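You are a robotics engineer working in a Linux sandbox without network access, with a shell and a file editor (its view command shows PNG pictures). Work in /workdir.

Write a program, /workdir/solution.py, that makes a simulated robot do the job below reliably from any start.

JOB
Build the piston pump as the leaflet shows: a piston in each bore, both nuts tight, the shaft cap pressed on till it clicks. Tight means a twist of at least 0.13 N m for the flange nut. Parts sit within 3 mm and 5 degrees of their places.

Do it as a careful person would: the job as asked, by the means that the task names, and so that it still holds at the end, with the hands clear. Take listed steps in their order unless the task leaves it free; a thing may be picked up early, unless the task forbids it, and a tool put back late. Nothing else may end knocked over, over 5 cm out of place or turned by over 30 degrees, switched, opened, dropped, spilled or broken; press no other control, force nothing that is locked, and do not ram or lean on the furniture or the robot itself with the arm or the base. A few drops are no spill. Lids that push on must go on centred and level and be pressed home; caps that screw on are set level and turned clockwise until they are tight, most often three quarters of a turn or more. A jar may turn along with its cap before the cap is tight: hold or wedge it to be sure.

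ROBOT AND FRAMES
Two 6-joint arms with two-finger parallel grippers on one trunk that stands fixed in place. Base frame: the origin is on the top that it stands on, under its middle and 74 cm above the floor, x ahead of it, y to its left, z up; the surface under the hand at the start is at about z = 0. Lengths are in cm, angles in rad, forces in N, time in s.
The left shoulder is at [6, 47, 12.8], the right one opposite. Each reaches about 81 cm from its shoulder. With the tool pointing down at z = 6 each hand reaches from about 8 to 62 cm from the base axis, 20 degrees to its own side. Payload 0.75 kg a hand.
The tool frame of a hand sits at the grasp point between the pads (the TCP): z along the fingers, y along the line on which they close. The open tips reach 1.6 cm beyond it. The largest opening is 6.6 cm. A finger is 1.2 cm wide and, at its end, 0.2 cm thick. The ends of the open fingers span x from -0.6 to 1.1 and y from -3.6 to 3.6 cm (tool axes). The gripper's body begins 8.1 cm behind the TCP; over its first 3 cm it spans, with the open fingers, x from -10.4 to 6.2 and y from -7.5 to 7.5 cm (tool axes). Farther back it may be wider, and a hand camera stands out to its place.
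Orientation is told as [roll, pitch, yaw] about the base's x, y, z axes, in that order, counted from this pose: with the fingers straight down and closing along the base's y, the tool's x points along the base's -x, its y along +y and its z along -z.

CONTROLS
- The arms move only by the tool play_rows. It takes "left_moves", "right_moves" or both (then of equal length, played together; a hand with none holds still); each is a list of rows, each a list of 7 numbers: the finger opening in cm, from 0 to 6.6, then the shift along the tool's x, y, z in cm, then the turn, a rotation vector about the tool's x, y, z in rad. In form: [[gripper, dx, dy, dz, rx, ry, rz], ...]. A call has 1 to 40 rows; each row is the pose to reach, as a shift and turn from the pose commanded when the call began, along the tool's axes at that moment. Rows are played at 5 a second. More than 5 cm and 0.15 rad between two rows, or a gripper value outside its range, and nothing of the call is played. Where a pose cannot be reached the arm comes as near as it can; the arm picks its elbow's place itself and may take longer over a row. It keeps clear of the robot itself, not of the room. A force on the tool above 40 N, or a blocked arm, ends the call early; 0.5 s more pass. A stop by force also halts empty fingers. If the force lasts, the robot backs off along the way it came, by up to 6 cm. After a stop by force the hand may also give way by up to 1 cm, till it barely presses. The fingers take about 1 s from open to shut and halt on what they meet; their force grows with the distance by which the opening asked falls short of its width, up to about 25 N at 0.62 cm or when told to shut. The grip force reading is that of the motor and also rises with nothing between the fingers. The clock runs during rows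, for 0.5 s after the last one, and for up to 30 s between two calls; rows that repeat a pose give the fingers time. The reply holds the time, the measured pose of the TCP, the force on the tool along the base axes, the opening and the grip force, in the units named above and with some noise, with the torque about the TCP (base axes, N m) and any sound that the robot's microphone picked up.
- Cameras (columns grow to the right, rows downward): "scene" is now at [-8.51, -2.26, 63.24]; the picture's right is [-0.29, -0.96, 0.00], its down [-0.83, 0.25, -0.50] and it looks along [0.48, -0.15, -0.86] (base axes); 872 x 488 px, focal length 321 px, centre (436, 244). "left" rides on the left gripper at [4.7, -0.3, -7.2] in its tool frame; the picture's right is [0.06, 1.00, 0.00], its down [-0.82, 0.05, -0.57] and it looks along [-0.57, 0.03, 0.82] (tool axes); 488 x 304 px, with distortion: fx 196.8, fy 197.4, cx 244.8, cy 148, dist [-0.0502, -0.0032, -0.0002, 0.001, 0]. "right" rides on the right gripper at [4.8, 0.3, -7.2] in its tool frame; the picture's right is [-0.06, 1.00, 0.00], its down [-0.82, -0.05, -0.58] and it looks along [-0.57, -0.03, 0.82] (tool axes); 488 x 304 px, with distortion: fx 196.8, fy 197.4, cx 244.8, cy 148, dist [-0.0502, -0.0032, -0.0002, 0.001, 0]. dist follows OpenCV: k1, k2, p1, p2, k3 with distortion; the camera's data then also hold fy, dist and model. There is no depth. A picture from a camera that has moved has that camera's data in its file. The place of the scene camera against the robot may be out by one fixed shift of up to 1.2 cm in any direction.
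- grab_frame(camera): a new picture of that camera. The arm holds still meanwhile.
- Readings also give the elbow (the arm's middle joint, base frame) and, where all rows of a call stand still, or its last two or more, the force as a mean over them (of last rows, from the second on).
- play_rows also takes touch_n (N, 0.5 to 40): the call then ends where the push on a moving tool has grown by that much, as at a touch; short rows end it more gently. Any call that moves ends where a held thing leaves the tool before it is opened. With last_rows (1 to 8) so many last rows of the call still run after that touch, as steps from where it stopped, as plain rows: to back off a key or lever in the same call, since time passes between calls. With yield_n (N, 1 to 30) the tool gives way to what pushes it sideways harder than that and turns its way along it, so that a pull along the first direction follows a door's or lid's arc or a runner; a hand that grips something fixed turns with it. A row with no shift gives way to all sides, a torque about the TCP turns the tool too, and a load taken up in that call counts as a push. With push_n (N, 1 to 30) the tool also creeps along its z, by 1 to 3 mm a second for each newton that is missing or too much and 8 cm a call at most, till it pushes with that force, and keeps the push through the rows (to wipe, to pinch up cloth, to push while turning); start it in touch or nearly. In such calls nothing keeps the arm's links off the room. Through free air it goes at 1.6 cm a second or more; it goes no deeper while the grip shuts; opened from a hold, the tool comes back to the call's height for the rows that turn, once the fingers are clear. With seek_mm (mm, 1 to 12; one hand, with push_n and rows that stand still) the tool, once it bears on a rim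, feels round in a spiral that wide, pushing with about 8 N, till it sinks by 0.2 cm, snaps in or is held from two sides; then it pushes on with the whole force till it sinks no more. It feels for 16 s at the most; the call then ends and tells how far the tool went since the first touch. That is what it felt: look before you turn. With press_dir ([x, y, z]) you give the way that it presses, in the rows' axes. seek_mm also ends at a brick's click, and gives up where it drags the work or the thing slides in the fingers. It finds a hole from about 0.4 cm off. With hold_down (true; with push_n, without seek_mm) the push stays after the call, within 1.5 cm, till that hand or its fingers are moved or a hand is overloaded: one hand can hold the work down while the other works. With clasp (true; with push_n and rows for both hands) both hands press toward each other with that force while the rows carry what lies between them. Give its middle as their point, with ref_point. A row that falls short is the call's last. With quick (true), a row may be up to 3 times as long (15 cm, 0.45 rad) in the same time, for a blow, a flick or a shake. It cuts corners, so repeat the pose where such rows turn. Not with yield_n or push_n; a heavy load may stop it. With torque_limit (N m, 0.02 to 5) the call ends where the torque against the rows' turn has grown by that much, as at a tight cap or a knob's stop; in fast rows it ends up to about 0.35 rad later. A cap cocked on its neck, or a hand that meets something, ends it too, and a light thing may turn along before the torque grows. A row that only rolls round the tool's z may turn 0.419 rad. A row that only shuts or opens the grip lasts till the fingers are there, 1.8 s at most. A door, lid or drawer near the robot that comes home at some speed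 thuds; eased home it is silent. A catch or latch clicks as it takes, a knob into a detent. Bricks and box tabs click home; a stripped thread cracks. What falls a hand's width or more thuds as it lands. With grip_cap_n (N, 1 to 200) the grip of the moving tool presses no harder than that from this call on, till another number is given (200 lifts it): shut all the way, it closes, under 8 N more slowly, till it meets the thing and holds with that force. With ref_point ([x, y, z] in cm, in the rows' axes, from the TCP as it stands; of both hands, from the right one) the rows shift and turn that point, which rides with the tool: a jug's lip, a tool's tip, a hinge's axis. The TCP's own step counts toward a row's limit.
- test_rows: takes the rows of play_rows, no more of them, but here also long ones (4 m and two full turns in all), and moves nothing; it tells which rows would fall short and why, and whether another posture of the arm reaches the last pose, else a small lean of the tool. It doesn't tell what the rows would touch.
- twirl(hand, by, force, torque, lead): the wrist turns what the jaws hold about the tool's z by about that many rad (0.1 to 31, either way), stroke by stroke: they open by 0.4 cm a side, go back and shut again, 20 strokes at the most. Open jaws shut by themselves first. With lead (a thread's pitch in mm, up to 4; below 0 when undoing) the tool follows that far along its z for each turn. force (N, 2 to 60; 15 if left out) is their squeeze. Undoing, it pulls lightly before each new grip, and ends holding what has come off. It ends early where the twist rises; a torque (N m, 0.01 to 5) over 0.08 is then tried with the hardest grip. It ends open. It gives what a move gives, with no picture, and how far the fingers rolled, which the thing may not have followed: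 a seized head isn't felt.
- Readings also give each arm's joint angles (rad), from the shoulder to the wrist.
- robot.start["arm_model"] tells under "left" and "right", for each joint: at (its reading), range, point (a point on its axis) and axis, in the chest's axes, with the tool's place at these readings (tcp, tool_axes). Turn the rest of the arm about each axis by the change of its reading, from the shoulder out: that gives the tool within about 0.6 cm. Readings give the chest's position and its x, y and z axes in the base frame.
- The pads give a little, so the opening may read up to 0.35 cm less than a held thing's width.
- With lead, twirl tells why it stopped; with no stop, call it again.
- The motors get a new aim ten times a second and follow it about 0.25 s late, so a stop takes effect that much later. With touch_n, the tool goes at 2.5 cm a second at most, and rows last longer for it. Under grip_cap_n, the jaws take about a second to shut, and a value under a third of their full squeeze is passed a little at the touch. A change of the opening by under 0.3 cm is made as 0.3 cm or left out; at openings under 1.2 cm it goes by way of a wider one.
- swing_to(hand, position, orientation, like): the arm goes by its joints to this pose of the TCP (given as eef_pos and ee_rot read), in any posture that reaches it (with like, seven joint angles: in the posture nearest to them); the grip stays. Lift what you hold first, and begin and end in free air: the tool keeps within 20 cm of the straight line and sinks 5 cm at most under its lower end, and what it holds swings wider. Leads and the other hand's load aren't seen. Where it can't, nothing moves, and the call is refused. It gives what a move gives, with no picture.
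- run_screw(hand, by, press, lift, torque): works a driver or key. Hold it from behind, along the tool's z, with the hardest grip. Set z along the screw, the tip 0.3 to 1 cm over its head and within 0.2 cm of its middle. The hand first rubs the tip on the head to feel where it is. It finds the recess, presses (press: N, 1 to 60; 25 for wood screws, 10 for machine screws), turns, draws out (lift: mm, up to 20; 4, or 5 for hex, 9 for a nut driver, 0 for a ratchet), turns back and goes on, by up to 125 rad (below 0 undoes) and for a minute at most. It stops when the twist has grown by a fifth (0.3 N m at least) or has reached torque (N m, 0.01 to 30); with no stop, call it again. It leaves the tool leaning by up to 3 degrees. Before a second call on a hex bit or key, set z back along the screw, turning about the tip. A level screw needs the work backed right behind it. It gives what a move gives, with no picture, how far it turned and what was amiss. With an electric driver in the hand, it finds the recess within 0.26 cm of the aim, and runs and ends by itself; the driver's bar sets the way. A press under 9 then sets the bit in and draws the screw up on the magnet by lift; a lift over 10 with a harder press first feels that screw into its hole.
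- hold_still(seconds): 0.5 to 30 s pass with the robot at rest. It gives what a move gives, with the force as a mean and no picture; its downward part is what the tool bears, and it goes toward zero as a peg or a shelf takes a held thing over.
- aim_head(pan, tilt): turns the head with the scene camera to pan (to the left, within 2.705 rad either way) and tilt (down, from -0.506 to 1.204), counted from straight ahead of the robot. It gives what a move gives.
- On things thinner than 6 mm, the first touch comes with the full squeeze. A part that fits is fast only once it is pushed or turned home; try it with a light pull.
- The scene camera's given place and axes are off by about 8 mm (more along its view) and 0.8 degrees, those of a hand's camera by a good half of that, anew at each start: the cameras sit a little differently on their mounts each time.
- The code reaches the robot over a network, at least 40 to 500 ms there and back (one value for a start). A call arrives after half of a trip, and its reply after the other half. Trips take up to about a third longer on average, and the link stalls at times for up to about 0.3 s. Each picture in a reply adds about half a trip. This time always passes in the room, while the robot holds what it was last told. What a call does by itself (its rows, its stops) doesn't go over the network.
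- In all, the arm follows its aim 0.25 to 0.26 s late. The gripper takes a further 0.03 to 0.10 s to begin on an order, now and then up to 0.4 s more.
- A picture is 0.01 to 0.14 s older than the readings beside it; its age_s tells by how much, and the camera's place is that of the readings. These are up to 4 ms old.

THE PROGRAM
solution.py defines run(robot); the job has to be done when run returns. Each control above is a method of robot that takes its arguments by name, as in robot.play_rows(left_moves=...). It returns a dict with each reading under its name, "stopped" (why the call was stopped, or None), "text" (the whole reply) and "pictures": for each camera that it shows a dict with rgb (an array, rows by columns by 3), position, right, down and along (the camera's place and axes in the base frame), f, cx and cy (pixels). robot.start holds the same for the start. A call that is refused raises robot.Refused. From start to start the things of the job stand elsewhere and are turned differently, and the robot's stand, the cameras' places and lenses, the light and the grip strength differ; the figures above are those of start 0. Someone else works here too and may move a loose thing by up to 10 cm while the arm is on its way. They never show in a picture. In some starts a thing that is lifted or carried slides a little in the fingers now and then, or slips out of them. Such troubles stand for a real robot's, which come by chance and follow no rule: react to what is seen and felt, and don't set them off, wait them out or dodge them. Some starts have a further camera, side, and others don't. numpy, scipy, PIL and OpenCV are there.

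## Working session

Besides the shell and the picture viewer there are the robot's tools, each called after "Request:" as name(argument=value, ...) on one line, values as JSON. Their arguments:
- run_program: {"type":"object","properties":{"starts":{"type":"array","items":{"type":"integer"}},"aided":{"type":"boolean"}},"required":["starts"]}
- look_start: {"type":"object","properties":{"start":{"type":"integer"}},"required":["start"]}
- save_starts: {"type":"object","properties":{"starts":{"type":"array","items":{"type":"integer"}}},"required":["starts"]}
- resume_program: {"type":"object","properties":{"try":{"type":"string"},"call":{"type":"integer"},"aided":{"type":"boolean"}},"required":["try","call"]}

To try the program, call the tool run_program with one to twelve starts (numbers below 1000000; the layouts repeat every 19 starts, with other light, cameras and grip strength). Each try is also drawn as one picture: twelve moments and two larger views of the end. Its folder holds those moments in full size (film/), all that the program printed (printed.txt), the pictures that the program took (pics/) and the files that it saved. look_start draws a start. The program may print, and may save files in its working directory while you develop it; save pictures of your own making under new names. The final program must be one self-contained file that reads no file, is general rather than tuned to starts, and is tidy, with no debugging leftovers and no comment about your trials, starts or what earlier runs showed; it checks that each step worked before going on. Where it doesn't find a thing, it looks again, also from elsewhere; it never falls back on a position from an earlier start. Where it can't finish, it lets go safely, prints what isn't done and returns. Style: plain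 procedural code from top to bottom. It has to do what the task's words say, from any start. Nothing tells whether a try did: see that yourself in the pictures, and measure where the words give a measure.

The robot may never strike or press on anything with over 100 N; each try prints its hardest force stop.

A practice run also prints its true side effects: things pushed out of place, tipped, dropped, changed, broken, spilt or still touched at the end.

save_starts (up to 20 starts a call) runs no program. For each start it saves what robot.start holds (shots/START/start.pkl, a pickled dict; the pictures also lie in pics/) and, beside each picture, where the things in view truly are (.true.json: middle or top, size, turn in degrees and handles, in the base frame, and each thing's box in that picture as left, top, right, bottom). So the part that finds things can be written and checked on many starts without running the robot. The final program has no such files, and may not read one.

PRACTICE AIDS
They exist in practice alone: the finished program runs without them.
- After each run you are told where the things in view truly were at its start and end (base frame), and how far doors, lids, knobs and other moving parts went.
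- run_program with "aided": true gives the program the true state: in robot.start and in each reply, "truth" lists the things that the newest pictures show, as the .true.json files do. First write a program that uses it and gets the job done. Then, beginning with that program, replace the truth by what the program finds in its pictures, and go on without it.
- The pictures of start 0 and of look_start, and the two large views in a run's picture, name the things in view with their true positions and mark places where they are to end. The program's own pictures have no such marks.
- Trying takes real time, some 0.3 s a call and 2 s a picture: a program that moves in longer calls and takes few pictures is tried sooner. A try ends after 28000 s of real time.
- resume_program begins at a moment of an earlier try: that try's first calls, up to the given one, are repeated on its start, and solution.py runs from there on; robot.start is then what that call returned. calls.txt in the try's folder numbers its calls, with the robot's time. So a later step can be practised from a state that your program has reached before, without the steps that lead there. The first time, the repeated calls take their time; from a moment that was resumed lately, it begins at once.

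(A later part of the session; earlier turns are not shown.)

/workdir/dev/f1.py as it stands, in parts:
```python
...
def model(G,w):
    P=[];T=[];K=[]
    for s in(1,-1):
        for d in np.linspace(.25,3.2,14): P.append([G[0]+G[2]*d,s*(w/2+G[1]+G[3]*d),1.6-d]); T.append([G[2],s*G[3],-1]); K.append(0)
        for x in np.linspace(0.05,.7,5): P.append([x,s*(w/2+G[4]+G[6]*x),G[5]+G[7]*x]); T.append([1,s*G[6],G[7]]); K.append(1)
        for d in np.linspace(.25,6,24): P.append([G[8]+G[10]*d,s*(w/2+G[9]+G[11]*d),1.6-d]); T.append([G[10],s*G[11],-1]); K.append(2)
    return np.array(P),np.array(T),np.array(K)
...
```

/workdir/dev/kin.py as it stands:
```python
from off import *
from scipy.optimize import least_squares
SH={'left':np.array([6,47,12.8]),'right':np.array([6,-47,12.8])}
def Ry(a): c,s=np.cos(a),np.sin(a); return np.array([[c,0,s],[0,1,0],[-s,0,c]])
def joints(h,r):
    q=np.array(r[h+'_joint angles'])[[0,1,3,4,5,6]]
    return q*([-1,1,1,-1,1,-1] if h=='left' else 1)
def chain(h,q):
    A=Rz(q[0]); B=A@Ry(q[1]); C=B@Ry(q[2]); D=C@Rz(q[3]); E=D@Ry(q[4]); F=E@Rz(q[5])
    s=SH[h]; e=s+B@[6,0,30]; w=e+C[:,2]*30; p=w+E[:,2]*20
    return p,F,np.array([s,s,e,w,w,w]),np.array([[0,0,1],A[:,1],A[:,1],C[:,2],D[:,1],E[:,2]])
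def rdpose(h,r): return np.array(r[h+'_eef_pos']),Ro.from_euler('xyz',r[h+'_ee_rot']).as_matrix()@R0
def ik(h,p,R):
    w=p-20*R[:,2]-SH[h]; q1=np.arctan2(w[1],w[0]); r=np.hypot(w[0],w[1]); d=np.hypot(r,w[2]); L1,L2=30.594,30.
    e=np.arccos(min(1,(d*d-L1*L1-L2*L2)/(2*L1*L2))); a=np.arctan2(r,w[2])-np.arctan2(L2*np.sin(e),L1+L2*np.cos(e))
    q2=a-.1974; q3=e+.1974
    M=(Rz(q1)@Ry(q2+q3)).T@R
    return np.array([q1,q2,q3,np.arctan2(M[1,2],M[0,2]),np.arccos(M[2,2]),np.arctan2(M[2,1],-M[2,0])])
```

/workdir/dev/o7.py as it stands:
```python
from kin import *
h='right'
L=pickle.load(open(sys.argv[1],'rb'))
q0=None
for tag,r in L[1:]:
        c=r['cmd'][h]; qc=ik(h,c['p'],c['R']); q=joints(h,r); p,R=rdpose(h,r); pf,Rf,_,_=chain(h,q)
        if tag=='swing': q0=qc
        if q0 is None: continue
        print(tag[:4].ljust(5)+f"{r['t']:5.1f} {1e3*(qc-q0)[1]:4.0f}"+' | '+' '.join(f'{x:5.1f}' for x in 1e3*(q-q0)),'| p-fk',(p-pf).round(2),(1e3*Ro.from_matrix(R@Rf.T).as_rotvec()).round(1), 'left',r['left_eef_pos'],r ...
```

```bash
cd /workdir/dev; python3 o7.py ../runs/005_start0/log.pkl | cut -c1-56 | head -56 > /tmp/a; python3 o7.py ../runs/005_start5/log.pkl | cut -c17-56 | head -56 > /tmp/b; paste /tmp/a /tmp/b
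```

```text
swin   7.2    0 |   1.6   8.1  -8.3  -2.0  10.6   3.0 | 	|   1.6   8.1  -7.3  -5.0   5.6   3.0 | 
tri    8.3    5 |   1.6   9.1   4.7  -0.0   3.6   3.0 | 	|   1.6   8.1   3.7   3.0   2.6   2.0 | 
tri    9.5   10 |   1.6  14.1  11.7   7.0   3.6   3.0 | 	|   1.6  16.1   6.7   5.0   7.6   2.0 | 
tri   10.5   15 |   3.6  18.1  13.7   7.0   3.6   5.0 | 	|   1.6  20.1  10.7   7.0  10.6   2.0 | 
tri   11.6   20 |   5.6  28.1  15.7  12.0  12.6   7.0 | 	|   5.6  27.1  13.7   7.0  14.6   5.0 | 
tri   12.7   25 |   8.6  28.1  18.7  12.0  14.6  10.0 | 	|   5.6  30.1  17.7  16.0  14.6   5.0 | 
tri   13.8   30 |   8.6  37.1  22.7  19.0  16.6  10.0 | 	|   8.6  35.1  20.7  16.0  16.6   7.0 | 
tri   14.8   35 |  12.6  42.1  24.7  19.0  19.6  14.0 | 	|  10.6  41.1  25.7  17.0  17.6   9.0 | 
tri   15.8   40 |  14.6  48.1  27.7  24.0  23.6  14.0 | 	|  15.6  42.1  34.7  17.0  19.6  12.0 | 
tri   17.0   45 |  17.6  51.1  34.7  24.0  23.6  16.0 | 	|  17.6  51.1  36.7  26.0  23.6  12.0 | 
tri   18.0   50 |  17.6  56.1  36.7  31.0  28.6  17.0 | 	|  17.6  56.1  36.7  28.0  28.6  12.0 | 
tri   19.1   45 |  17.6  56.1  36.7  31.0  30.6  17.0 | 	|  17.6  56.1  38.7  30.0  30.6  12.0 | 
tri   20.2   40 |  17.6  56.1  36.7  24.0  28.6  17.0 | 	|  17.6  56.1  38.7  28.0  28.6  14.0 | 
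tri   21.3   35 |  17.6  56.1  36.7  19.0  28.6  17.0 | 	|  17.6  56.1  38.7  23.0  28.6  14.0 | 
tri   22.4   30 |  14.6  56.1  29.7  19.0  24.6  12.0 | 	|  15.6  56.1  36.7  21.0  23.6  12.0 | 
tri   23.6   25 |  12.6  56.1  27.7  14.0  17.6  12.0 | 	|  14.6  56.1  36.7  14.0  19.6  12.0 | 
tri   24.7   20 |  12.6  56.1  27.7  10.0  16.6  10.0 | 	|   8.6  56.1  29.7  14.0  19.6   7.0 | 
tri   25.7   15 |  10.6  56.1  22.7   9.0  14.6   9.0 | 	|   8.6  55.1  29.7  12.0  10.6   7.0 | 
tri   26.8   10 |   7.6  56.1  11.7   5.0  14.6   7.0 | 	|   5.6  53.1  27.7  12.0   7.6   5.0 | 
tri   27.8    5 |   5.6  51.1  11.7   3.0   3.6   5.0 | 	|   3.6  44.1  25.7   7.0   2.6   3.0 | 
tri   28.9   -0 |   3.6  49.1  10.7   2.0   3.6   5.0 | 	|   1.6  41.1  18.7   5.0   2.6   2.0 | 
tri   30.0   -5 |   0.6  44.1   4.7  -0.0   3.6   2.0 | 	|   1.6  39.1  13.7  -5.0  -1.4   2.0 | 
tri   31.1  -10 |  -1.4  39.1  -0.3  -2.0   0.6   2.0 | 	|   0.6  35.1   4.7  -5.0  -3.4   0.0 | 
tri   32.1  -15 |  -6.4  32.1  -1.3  -3.0  -3.4 -10.0 | 	|  -3.4  28.1   4.7  -9.0  -8.4  -3.0 | 
tri   33.2  -20 |  -8.4  25.1  -1.3  -5.0  -8.4 -10.0 | 	|  -4.4  27.1  -3.3  -9.0  -8.4  -5.0 | 
tri   34.3  -25 |  -8.4  25.1 -12.3 -17.0  -8.4 -10.0 | 	|  -8.4  13.1  -5.3 -10.0 -17.4  -5.0 | 
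tri   35.4  -30 |  -8.4  20.1 -17.3 -17.0 -11.4 -10.0 | 	|  -8.4  11.1  -5.3 -19.0 -18.4  -5.0 | 
tri   36.4  -35 | -11.4  13.1 -19.3 -19.0 -11.4 -14.0 | 	| -11.4   8.1 -10.3 -19.0 -18.4  -9.0 | 
tri   37.5  -40 | -13.4   8.1 -22.3 -19.0 -17.4 -17.0 | 	| -13.4   2.1 -12.3 -23.0 -25.4  -9.0 | 
tri   38.7  -45 | -13.4   1.1 -24.3 -28.0 -20.4 -17.0 | 	| -18.4   1.1 -19.3 -21.0 -25.4 -23.0 | 
tri   39.8  -50 | -15.4  -2.9 -29.3 -28.0 -20.4 -19.0 | 	| -20.4  -5.9 -24.3 -24.0 -31.4 -23.0 | 
tri   40.8  -45 | -17.4  -4.9 -31.3 -24.0 -24.4 -21.0 | 	| -20.4  -7.9 -26.3 -26.0 -29.4 -23.0 | 
tri   41.9  -40 | -17.4  -4.9 -31.3 -23.0 -24.4 -21.0 | 	| -20.4  -7.9 -26.3 -24.0 -24.4 -23.0 | 
tri   43.0  -35 | -17.4  -4.9 -28.3 -23.0 -25.4 -21.0 | 	| -18.4  -7.9 -22.3 -19.0 -24.4 -23.0 | 
tri   44.0  -30 | -13.4  -4.9 -26.3 -21.0 -24.4 -19.0 | 	| -15.4  -7.9 -19.3 -19.0 -24.4 -19.0 | 
tri   45.1  -25 | -13.4  -5.9 -19.3 -17.0 -20.4 -12.0 | 	| -13.4  -7.9 -19.3 -17.0 -18.4 -17.0 | 
tri   46.2  -20 | -11.4  -5.9 -14.3 -12.0 -15.4  -9.0 | 	| -11.4  -7.9 -17.3 -12.0 -17.4 -16.0 | 
tri   47.4  -15 | -10.4  -4.9 -14.3 -10.0  -8.4  -7.0 | 	|  -8.4  -5.9 -14.3 -12.0  -6.4 -14.0 | 
tri   48.5  -10 |  -6.4  -4.9  -8.3 -10.0  -8.4  -2.0 | 	|  -8.4  -4.9  -8.3  -7.0  -6.4  -5.0 | 
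tri   49.6   -5 |  -6.4   1.1  -5.3  -5.0  -4.4  -2.0 | 	|  -4.4  -0.9  -7.3  -3.0  -4.4  -3.0 | 
tri   50.9   -0 |  -4.4   4.1  -1.3   3.0  -1.4  -3.0 | 	|  -4.4   2.1   3.7  -3.0  -3.4  -3.0 | 
step  52.1   50 |  17.6  56.1  32.7  23.0  30.6  17.0 | 	|  10.6  51.1  38.7  28.0  28.6   7.0 | 
hold  53.5   50 |  17.6  56.1  34.7  23.0  30.6  17.0 | 	|  12.6  51.1  39.7  28.0  28.6   7.0 | 
hold  55.4   50 |  19.6  58.1  36.7  23.0  30.6  17.0 | 	|  12.6  53.1  41.7  28.0  28.6   7.0 | 
hold  58.2   50 |  19.6  58.1  38.7  23.0  30.6  19.0 | 	|  12.6  53.1  43.7  28.0  28.6   7.0 | 
hold  63.1   50 |  19.6  60.1  38.7  24.0  31.6  19.0 | 	|  12.6  55.1  45.7  28.0  28.6   7.0 | 
hold  72.0   50 |  21.6  62.1  39.7  24.0  31.6  19.0 | 	|  14.6  56.1  46.7  28.0  30.6   9.0 | 
step  73.4  -50 | -18.4  -4.9 -28.3 -26.0 -18.4 -17.0 | 	| -17.4   4.1 -36.3 -26.0 -20.4 -16.0 | 
hold  74.7  -50 | -18.4  -5.9 -33.3 -28.0 -20.4 -17.0 | 	| -17.4   2.1 -38.3 -30.0 -22.4 -16.0 | 
hold  76.5  -50 | -18.4  -5.9 -35.3 -28.0 -20.4 -17.0 | 	| -17.4   1.1 -40.3 -30.0 -24.4 -16.0 | 
hold  79.4  -50 | -20.4  -7.9 -36.3 -28.0 -20.4 -17.0 | 	| -17.4  -0.9 -42.3 -30.0 -24.4 -16.0 | 
hold  84.3  -50 | -20.4  -9.9 -40.3 -28.0 -20.4 -17.0 | 	| -18.4  -2.9 -43.3 -30.0 -24.4 -16.0 | 
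hold  93.2  -50 | -20.4 -12.9 -42.3 -28.0 -22.4 -17.0 | 	| -18.4  -5.9 -45.3 -30.0 -25.4 -16.0 | 
```

```bash
mkdir -p /workdir/dev/src; cd /workdir/dev/src; cat > a_geometry.py <<'E'
"""Assembles the piston pump with two arms and their hand cameras.

Every thing has an edge model. Fitting these models to the pictures feeds one Kalman filter, which holds the poses
of the things together with the errors of the arms and cameras. Lengths are in cm, angles in rad.
"""
import cv2
import numpy as np
from scipy.spatial.transform import Rotation

HANDS = ('left', 'right')
ARMS = {}
BODIES = {}
STATE = {}
TURN = 2 * np.pi
inv = np.linalg.inv
norm = np.linalg.norm


# ---------------------------------------------------------------- poses

def frame(position=(0, 0, 0), rotation=(0, 0, 0)):
    pose = np.eye(4)
    pose[:3, :3] = cv2.Rodrigues(np.array(rotation, float))[0]
    pose[:3, 3] = position
    return pose


def upright(x=0.0, y=0.0, z=0.0, yaw=0.0):
    return frame((x, y, z), (0, 0, yaw))


def raised(pose, height):
    return upright(z=height) @ pose


def twist(pose):
    return np.r_[pose[:3, 3], Rotation.from_matrix(pose[:3, :3]).as_rotvec()]


def adjoint(pose):
    turn = pose[:3, :3]
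    return np.block([[turn, np.cross(pose[:3, 3], turn.T).T], [np.zeros((3, 3)), turn]])


def moved(pose, points):
    return points @ pose[:3, :3].T + pose[:3, 3]


def yaw_of(pose):
    return np.arctan2(pose[1, 0], pose[0, 0])


def lean_of(pose):
    return np.arccos(np.clip(pose[2, 2], -1, 1))


def wrapped(angle, period=TURN):
    return (angle + period / 2) % period - period / 2


def polar(radius, angle):
    return radius * np.cos(angle), radius * np.sin(angle)


# ---------------------------------------------------------------- shapes
# A shape is a list of pieces: ('edge', points with tangents), ('wall', an upright cylinder whose outline depends
# on the view) and ('solid', the faces of a convex volume, which hides edges and is kept clear of).

FACES = 22


def ring(radius, z, x=0.0, y=0.0, start=0.0, end=TURN):
    count = int(np.clip(radius * (end - start) / 0.3, 6, 44))
    angle = start + (end - start) * (np.arange(count) + 0.5) / count
    cos, sin = np.cos(angle), np.sin(angle)
    return [('edge', np.c_[x + radius * cos, y + radius * sin, z + 0 * cos, -sin, cos, 0 * cos])]


def line(first, last, spacing=0.6):
    first, span = np.array(first, float), np.subtract(last, first)
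    count = int(np.clip(norm(span) / spacing, 3, 28))
    share = (np.arange(count)[:, None] + 0.5) / count
    return [('edge', np.c_[first + share * span, np.tile(span / norm(span), (count, 1))])]


def outline(corners, z):
    return [piece for k in range(len(corners)) for piece in line((*corners[k - 1], z), (*corners[k], z))]


def solid(faces):
    faces = np.array(faces, float)
    return [('solid', np.resize(faces / norm(faces[:, :3], axis=1, keepdims=True), (FACES, 4)))]


def prism(angles, reaches, bottom, top, x=0.0, y=0.0):
    cos, sin = np.cos(angles), np.sin(angles)
    return solid([*np.c_[cos, sin, 0 * cos, reaches + x * cos + y * sin], (0, 0, 1, top), (0, 0, -1, -bottom)])


def cuboid(length, width, bottom, top, x=0.0, y=0.0):
    return prism(np.arange(4) * TURN / 4, np.array([length, width, length, width]) / 2, bottom, top, x, y)


def block(length, width, bottom, top, x=0.0, y=0.0):
    corners = [(x + a * length / 2, y + b * width / 2) for a, b in ((-1, -1), (1, -1), (1, 1), (-1, 1))]
    return outline(corners, top) + cuboid(length, width, bottom, top, x, y)


def rod(radius, bottom, top, x=0.0, y=0.0):
    return [('wall', (x, y, radius, bottom, top))] + prism(np.arange(20) * TURN / 20, radius * 0.99, bottom, top, x, y)


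def disc(radius, bottom, top, x=0.0, y=0.0):
    return rod(radius, bottom, top, x, y) + ring(radius, top, x, y) + ring(radius, bottom, x, y)


def seven_holes(radius, z):
    return [piece for k in range(7) for piece in ring(radius, z, *polar(BORE_CIRCLE, k * TURN / 7))]


def flange(bottom, top):
    bend = np.arccos((4.0 - 1.6) / STUD)
    pieces = []
    for z in (bottom, top):
        for side, base in ((1, 0.0), (-1, np.pi)):
            pieces += ring(1.6, z, side * STUD, 0, base - bend, base + bend)
            pieces += ring(4.0, z, 0, 0, base + bend, base + np.pi - bend)
            for flank in (base + bend, base - bend):
                x, y = polar(1.6, flank)
                pieces += line((*polar(4.0, flank), z), (side * STUD + x, y, z))
    half = np.array([-bend, -0.8, -0.4, 0, 0.4, 0.8, bend, 1.45, 1.69])
    angles = np.r_[half, half + np.pi]
    return pieces + prism(angles, np.maximum(4.0, STUD * np.abs(np.cos(angles)) + 1.6) - 0.03, bottom, top)


def fingers(opening):
    pieces = []
    for side in (1, -1):
        y = opening / 2
        pieces += line((0.915, side * (y + 0.299), 1.4), (1.505, side * (y + 1.616), -1.6), 0.22)
        pieces += line((0.0, side * (y - 0.009), 1.628), (0.75, side * (y + 0.007), 1.66), 0.15)
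        pieces += line((-0.195, side * (y + 0.019), 1.4), (-2.318, side * (y + 0.605), -4.4), 0.22)
        pieces += solid([(0, 0, 1, 1.6), (0, 0, -1, 7.0), (1, 0, 0.197, 1.17), (-1, 0, 0.366, 0.69),
                         (0, -side, -0.101, -y - 0.18), (0, side, 0.439, y + 0.89)])
        pieces += cuboid(2.6, 2.5, -7.0, -2.6, 1.3, side * (y + 1.7))
    return pieces


STUD = 6.8
BORE_CIRCLE = 2.1
PISTON_SOCKETS = [(-6, -2), (-2, -2), (2, -2), (6, -2), (-4, 2), (0, 2), (4, 2)]
SHAPES = {
    'base': block(22, 12, 0, 1.2) + flange(1.2, 4.0) + rod(0.79, 4.0, 5.5) + ring(0.66, 5.6)
    + [piece for x in (-1, 1) for piece in rod(0.49, 4.0, 6.9, x * STUD) + ring(0.41, 7.0, x * STUD)
       + cuboid(1.5, 2.0, 1.2, 2.8, x * 2.1, -4.2) + ring(0.75, 1.3, x * 10, 5) + ring(0.75, 1.3, x * 10, -5)],
    'plate rack': block(25, 8, 0, 1.2),
    'piston rack': block(17, 8.4, 0, 1.2) + [piece for at in PISTON_SOCKETS for piece in block(2.4, 2.4, 1.2, 3, *at)],
    'shaft rack': block(16, 9, 0, 1.2) + block(3.2, 3.2, 1.2, 4, 5.5, 2.2),
    'valve plate': disc(2.88, 0, 0.6) + ring(0.91, 0.6)
    + [piece for r in (1.83, 2.36) for a in (0, np.pi) for piece in ring(r, 0.6, start=a + 0.5, end=a + 2.6)],
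    'barrel': disc(2.88, 0, 3.97) + rod(1.0, 4, 5) + ring(1.0, 5) + ring(0.87, 5) + seven_holes(0.6, 3.97),
    'collar': disc(1.49, 0, 0.9) + rod(1.25, 0.9, 1.4) + ring(1.25, 1.4) + ring(1.09, 1.4),
    'retainer': disc(2.88, 0, 0.4) + ring(1.325, 0.4) + seven_holes(0.61, 0.4),
    'piston': disc(0.79, 4.35, 4.7) + rod(0.54, 0.1, 4.35) + ring(0.5, 0.05),
    'shaft': rod(0.79, 0.1, 10.7) + ring(0.72, 10.78) + ring(0.75, 0.05),
    'thrust plate': disc(2.88, 0, 0.6) + ring(0.91, 0.6),
    'bearing': disc(1.74, 0, 1.1) + ring(0.87, 1.1) + ring(1.12, 1.1) + ring(1.43, 1.1),
    'housing': flange(0, 1.2) + disc(3.58, 1.2, 7.8) + disc(2.39, 7.8, 9.8) + ring(0.95, 9.8)
    + ring(0.54, 1.2, STUD) + ring(0.54, 1.2, -STUD),
    'nut': rod(1.09, 0, 0.2) + ring(1.09, 0.2) + ring(0.5, 1.4) + prism(np.arange(6) * TURN / 6 + TURN / 12, 0.84, 0, 1.4)
    + outline([polar(0.98, k * TURN / 6) for k in range(6)], 1.4),
    'cap': disc(1.09, 0, 1.9),
}
RACKS = {
    'plate rack': {'valve plate': (-8.5, 0, 2.4), 'retainer': (0, 0, 2.4), 'thrust plate': (8.5, 0, 2.4)},
    'piston rack': {f'piston {k + 1}': (*at, 1.2) for k, at in enumerate(PISTON_SOCKETS)},
    'shaft rack': {'collar': (-5.5, 2.2, 1.2), 'bearing': (0, 2.0, 1.2), 'shaft': (5.5, 2.2, 1.2),
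                   'nut 1': (-5.5, -2.6, 1.2), 'nut 2': (-0.5, -2.6, 1.2), 'cap': (4.5, -2.8, 1.2)},
}


def kind_of(name):
    return name.rstrip(' 1234567')


def pieces_of(shape, kind):
    return [data for sort, data in shape if sort == kind]


E
cat > b_arm.py <<'E'
# ---------------------------------------------------------------- arm geometry

LOWEST = np.array([-2.95, -1.70, 0.10, -2.95, 0.15, -2.92])
HIGHEST = np.array([2.95, 1.17, 3.00, 2.95, 2.15, 2.92])
POINTING_DOWN = np.diag([-1.0, 1.0, -1.0, 1.0])


def about_y(angle):
    cos, sin = np.cos(angle), np.sin(angle)
    return np.array([[cos, 0, sin], [0, 1, 0], [-sin, 0, cos]])


def about_z(angle):
    cos, sin = np.cos(angle), np.sin(angle)
    return np.array([[cos, -sin, 0], [sin, cos, 0], [0, 0, 1]])


def links(hand, q):
    """The tool's pose at these joint angles, with a point on each joint's axis and the axes."""
    upper = about_z(q[0]) @ about_y(q[1])
    fore = upper @ about_y(q[2]) @ about_z(q[3])
    tool = np.eye(4)
    tool[:3, :3] = fore @ about_y(q[4]) @ about_z(q[5])
    shoulder = ARMS[hand]['shoulder']
    elbow = shoulder + upper @ (6, 0, 30)
    wrist = elbow + 30 * fore[:, 2]
    tool[:3, 3] = wrist + 20 * tool[:3, 2]
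    return (tool, np.array([shoulder, shoulder, elbow, wrist, wrist, wrist]),
            np.array([(0, 0, 1), upper[:, 1], upper[:, 1], fore[:, 2], fore[:, 1], tool[:3, 2]]))


def joints_for(hand, tool):
    wrist = tool[:3, 3] - 20 * tool[:3, 2] - ARMS[hand]['shoulder']
    upper, crank = np.hypot(6, 30), np.arctan2(6, 30)
    bend = np.arccos(np.clip((wrist @ wrist - upper ** 2 - 900) / (60 * upper), -1, 1))
    waist = np.arctan2(wrist[1], wrist[0])
    rise = np.arctan2(np.hypot(*wrist[:2]), wrist[2]) - np.arctan2(30 * np.sin(bend), upper + 30 * np.cos(bend))
    rest = (about_z(waist) @ about_y(rise + bend)).T @ tool[:3, :3]
    return np.array([waist, rise - crank, bend + crank, np.arctan2(rest[1, 2], rest[0, 2]),
                     np.arccos(np.clip(rest[2, 2], -1, 1)), np.arctan2(rest[2, 1], -rest[2, 0])])


def in_range(q, margin=0.0):
    return bool(np.all(q > LOWEST + margin) and np.all(q < HIGHEST - margin) and q[2] > 0.45 + margin)


def error_terms(q):
    """How the eight error parameters (six offsets, and the sag of shoulder and elbow) show in the joints."""
    terms = np.eye(6, 8)
    terms[2, 7] = np.sin(q[1] + q[2]) - 0.8
    terms[1, 6] = np.sin(q[1] + 0.2) + 0.6 * terms[2, 7] - 0.4
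    return terms


def true_tool(hand, q):
    """Where the tool truly is when the motors read q."""
    arm = ARMS[hand]
    tool = links(hand, q + error_terms(q) @ arm['errors'][:8])[0]
    return frame(arm['errors'][8:11]) @ tool @ frame(arm['errors'][11:14], arm['errors'][14:])


def motor_angles(hand, tool):
    """What the motors must read for the tool to be truly at this pose."""
    errors = ARMS[hand]['errors']
    q = joints_for(hand, frame(-errors[8:11]) @ tool @ inv(frame(errors[11:14], errors[14:])))
    return q - error_terms(q) @ errors[:8]


def tool_pose(position, heading, tilt=0.0):
    """The tool at a position, its camera looking along the heading, its fingers tilted that way from straight down."""
    return upright(*position, heading) @ frame(rotation=(0, -tilt, 0)) @ POINTING_DOWN


def bearing_from(hand, point):
    shoulder = ARMS[hand]['shoulder']
    return np.arctan2(point[1] - shoulder[1], point[0] - shoulder[0])


def range_from(hand, point):
    return norm(point[:2] - ARMS[hand]['shoulder'][:2])


# ---------------------------------------------------------------- the filter

SLOT = 6
DRIFT = np.array([0.06, 0.06, 0.06, 0.003, 0.003, 0.003])
ARM_DOUBT = np.r_[0.015, 0.015, 0.015, 0.03, 0.03, 0.03, 0.008, 0.008, 0.6, 0.6, 0.6, DRIFT]
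MOUNT_DOUBT = (0.3, 0.3, 0.55, 0.006, 0.006, 0.006)
MOUNTS = {'left': frame((4.76, -0.28, -7.15), (-0.4898, -0.4619, 1.4594)),
          'right': frame((4.76, 0.29, -7.15), (-0.4686, -0.4981, 1.5740))}


def new_slot(size):
    used = len(STATE['cov'])
    STATE['cov'] = np.pad(STATE['cov'], (0, size))
    return slice(used, used + size)


def forget(slot, doubt):
    STATE['cov'][slot, :] = 0
    STATE['cov'][:, slot] = 0
    STATE['cov'][slot, slot] = np.diag(np.square(doubt))


def loosen(name, doubt):
    slot = BODIES[name]['slot']
    STATE['cov'][slot, slot] += np.diag(np.square(doubt))


def place_body(name, parent, pose, doubt):
    """Enters a body, or enters it anew, at a pose relative to its parent: another body, a hand or the room (None)."""
    slot = BODIES[name]['slot'] if name in BODIES else new_slot(SLOT)
    BODIES[name] = {'parent': parent, 'pose': pose, 'slot': slot}
    forget(slot, doubt)


def pose_of(name):
    if name is None:
        return np.eye(4)
    if name in ARMS:
        return true_tool(name, ARMS[name]['q'])
    return pose_of(BODIES[name]['parent']) @ BODIES[name]['pose']


def sensitivity(name):
    """How a body's pose in the room changes with the filter's state."""
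    if name is None:
        return np.zeros((6, len(STATE['cov'])))
    if name in BODIES:
        result = sensitivity(BODIES[name]['parent'])
        result[:, BODIES[name]['slot']] += adjoint(pose_of(name))
        return result
    arm = ARMS[name]
    terms = error_terms(arm['q'])
    _, points, axes = links(name, arm['q'] + terms @ arm['errors'][:8])
    result = sensitivity(None)
    result[:, arm['slot']] = np.c_[np.c_[np.cross(points, axes), axes].T @ terms, np.eye(6, 3), adjoint(pose_of(name))]
    return result


def relative(name, other):
    """A body's pose as seen from another, how that changes with the state, and its covariance."""
    pose = pose_of(name)
    change = adjoint(inv(pose)) @ (sensitivity(name) - sensitivity(other))
    return inv(pose_of(other)) @ pose, change, change @ STATE['cov'] @ change.T + 1e-9 * np.eye(6)


def take_in(name, other, pose, cov):
    """Updates the filter with a better pose and covariance of one body relative to another."""
    _, change, prior = relative(name, other)
    gain = STATE['cov'] @ change.T @ inv(prior)
    for _ in range(3):
        step = gain @ twist(inv(pose_of(name)) @ pose_of(other) @ pose)
        for arm in ARMS.values():
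            arm['errors'] = arm['errors'] + step[arm['slot']]
        for body in BODIES.values():
            body['pose'] = body['pose'] @ frame(step[body['slot']][:3], step[body['slot']][3:])
    result = STATE['cov'] - gain @ (prior - cov) @ gain.T
    STATE['cov'] = (result + result.T) / 2


def let_drift(hand, keep):
    """The part of an arm's error that its model does not explain fades and is renewed as the arm moves."""
    arm = ARMS[hand]
    slot = slice(arm['slot'].stop - SLOT, arm['slot'].stop)
    arm['errors'][-SLOT:] *= keep
    STATE['cov'][slot, :] *= keep
    STATE['cov'][:, slot] *= keep
    STATE['cov'][slot, slot] += np.diag((1 - keep ** 2) * DRIFT ** 2)


def read_tool(reply, hand):
    turn = Rotation.from_euler('xyz', reply[hand + '_ee_rot']).as_rotvec()
    return frame(reply[hand + '_eef_pos'], turn) @ POINTING_DOWN


def note(reply):
    for hand, arm in ARMS.items():
        q = joints_for(hand, read_tool(reply, hand))
        let_drift(hand, np.exp(-0.002 - norm(q - arm['q']) / 0.5))
        arm['q'], arm['width'] = q, reply[hand + '_width']
    return reply


def begin(robot):
    start = robot.start
    STATE.update(robot=robot, cov=np.zeros((0, 0)))
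    for hand in HANDS:
        arm = ARMS[hand] = {'shoulder': np.round(np.add(start['chest position'], start['arm_model'][hand]['point'][1]), 1),
                            'errors': np.zeros(len(ARM_DOUBT)), 'slot': new_slot(len(ARM_DOUBT)), 'lead': LEAD.copy(),
                            'width': start[hand + '_width'], 'opening': OPEN, 'held': None}
        tool = read_tool(start, hand)
        arm['q'] = arm['command'] = joints_for(hand, tool)
        arm['camera shift'] = start['pictures'][hand]['position'] - (tool @ MOUNTS[hand])[:3, 3]
        forget(arm['slot'], ARM_DOUBT)
        place_body(hand + ' camera', hand, MOUNTS[hand], MOUNT_DOUBT)
        place_body(hand + ' fingers', hand, np.eye(4), np.full(6, 1e-4))


# ---------------------------------------------------------------- moving

OPEN = 6.6
LEAD = np.array([[-3, -32, -15, -3, -5, -4], [3, -4, 3, 3, 5, 4]]) / 1000
ROWS_PER_CALL = 28


def send(hand, commands, **options):
    """Plays joint commands as rows, with the opening last asked for."""
    arm = ARMS[hand]
    while True:
        batch, commands = commands[:ROWS_PER_CALL], commands[ROWS_PER_CALL:]
        back = inv(links(hand, arm['command'])[0])
        rows = [[float(arm['opening']), *twist(back @ links(hand, q)[0]).tolist()] for q in batch]
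        reply = note(STATE['robot'].play_rows(**{hand + '_moves': rows}, **options))
        arm['command'] = arm['q'] if reply['stopped'] else batch[-1]
        if reply['stopped'] or not len(commands):
            return reply


def follow(hand, path, learn=0.6):
    """Runs through joint angles, with each command leading its joint by what friction takes in that direction."""
    arm = ARMS[hand]
    rest, lead, way, commands = arm['q'].copy(), arm['command'] - arm['q'], np.full(6, -1), []
    for q in path:
        going = np.abs(q - rest) > 0.0008
        way[going] = (q > rest)[going]
        rest[going] = q[going]
        lead[going] = arm['lead'][way, np.arange(6)][going]
        commands.append(rest + lead)
    reply = send(hand, commands)
    if not reply['stopped']:
        for joint in np.flatnonzero(way >= 0):
            seen = arm['command'][joint] - arm['q'][joint]
            arm['lead'][way[joint], joint] += learn * (seen - arm['lead'][way[joint], joint])
    return reply


def timed(hand, path, speed):
    """Resamples a dense joint path into rows of at most that many cm, easing in and out."""
    tools = [links(hand, q)[0] for q in path]
    steps = np.array([twist(inv(a) @ b) for a, b in zip(tools, tools[1:])])
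    lengths = np.maximum(norm(steps[:, :3], axis=1) / speed, norm(steps[:, 3:], axis=1) / 0.095)
    along = np.r_[0, np.cumsum(lengths + 1e-9)]
    count = int(np.ceil(along[-1] + min(1.4, along[-1] * 0.7)))
    pace = np.minimum(1, 0.45 * np.minimum(np.arange(count) + 1, np.arange(count, 0, -1)))
    marks = np.cumsum(pace) / pace.sum() * along[-1]
    return np.array([np.interp(marks, along, column) for column in np.transpose(path)]).T


def straight(hand, first, last):
    """Joint angles along a straight line between two true poses of the tool."""
    change = twist(inv(first) @ last)
    count = 2 + int(max(norm(change[:3]), norm(change[3:]) * 15))
    return [motor_angles(hand, first @ frame(change[:3] * k, change[3:] * k)) for k in np.linspace(0, 1, count)]


def slide(hand, tool, speed=2.0, learn=0.6):
    return follow(hand, timed(hand, straight(hand, pose_of(hand), tool), speed), learn)


def set_grip(hand, opening, **options):
    ARMS[hand]['opening'] = opening
    return send(hand, [ARMS[hand]['command']] * 3, **options)


def swing(hand, tool):
    """A move by the robot's own planner, after which the commanded pose is known exactly."""
    arm = ARMS[hand]
    q = motor_angles(hand, tool)
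    goal = links(hand, q)[0] @ POINTING_DOWN
    note(STATE['robot'].swing_to(hand=hand, position=goal[:3, 3].tolist(),
                                 orientation=Rotation.from_matrix(goal[:3, :3]).as_euler('xyz').tolist()))
    arm['command'] = q


E
cd ..; cat > harness.py <<'E'
# ---- dev harness
import pickle as _pk, time as _time, traceback as _tb, types as _ty
np.set_printoptions(precision=3,suppress=True,linewidth=220)
_LOG=[]
def _wrap(robot):
    w=_ty.SimpleNamespace(start=robot.start,Refused=robot.Refused); _LOG.append(('start',{},robot.start))
    def mk(n):
        def f(**kw):
            try: r=getattr(robot,n)(**kw)
            except robot.Refused as e:
                _LOG.append((n,kw,str(e))); print('REFUSED',n,e); raise
            _LOG.append((n,kw,r)); STATE['reply']=r if 't' in r else STATE.get('reply')
            if r.get('stopped'): print('#',len(_LOG)-1,'STOPPED',r['stopped'])
            t=r.get('text','')
            for k in ('sound','Sound','heard','short','could not'):
                if k in t: print('#',len(_LOG)-1,'TEXT',[l for l in t.split('\n') if k in l]); break
            return r
        return f
    for n in('play_rows','test_rows','grab_frame','twirl','swing_to','hold_still','aim_head'): setattr(w,n,mk(n))
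    return w
def _dump():
    return _pk.dumps((ARMS,BODIES,{k:v for k,v in STATE.items() if k not in('robot','views','reply')}))
_CK={}
def ck(tag):
    _CK[tag]=(len(_LOG)-1,_dump()); print('== checkpoint',tag,'call',len(_LOG)-1,'t',(STATE.get('reply') or {}).get('t'),'cpu %.0f'%_time.process_time())
def restore(robot,blob):
    a,b,s=_pk.loads(blob); ARMS.update(a); BODIES.update(b); STATE.update(s); STATE['robot']=robot; STATE['views']=[]
def run(robot):
    try: main(_wrap(robot))
    except Exception: _tb.print_exc(); print(_tb.format_exc()[-1500:])
    finally:
        _pk.dump(_LOG,open('log.pkl','wb')); _pk.dump(_CK,open('ck.pkl','wb'))
E
cat > p1.py <<'E'
def main(robot):
    begin(robot)
    for h in HANDS:
        slide(h,raised(pose_of(h),max(0.1,36-pose_of(h)[2,3])),2.8)
    for h,s in(('left',-1),('right',1)):
        sh=ARMS[h]['shoulder']
        swing(h,tool_pose((sh[0]+26,sh[1],36),0))
    for h,s in(('left',-1),('right',1)):
        sh=ARMS[h]['shoulder']
        for r,a,t in((24,15,0),(24,55,0),(24,90,0),(40,62,.25),(42,38,.25),(42,14,.25),(26,0,0)):
            a=s*np.radians(a); x,y=polar(r,a); T=tool_pose((sh[0]+x,sh[1]+y,36),a,t); q=motor_angles(h,T)
            follow(h,timed(h,np.linspace(ARMS[h]['q'],q,12),2.8))
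            print(h,in_range(q),(ARMS[h]['q']-q)*1000,(ARMS[h]['lead']*1000).round().tolist())
            if r!=26: robot.grab_frame(camera=h)
E
cat > /workdir/dev/mk.sh <<'E'
#!/bin/bash
cd /workdir/dev; cat src/*.py harness.py "$@" > ../solution.py; python3 -m py_compile ../solution.py
E
chmod +x mk.sh; ./mk.sh p1.py
```

```text
(no output)
```

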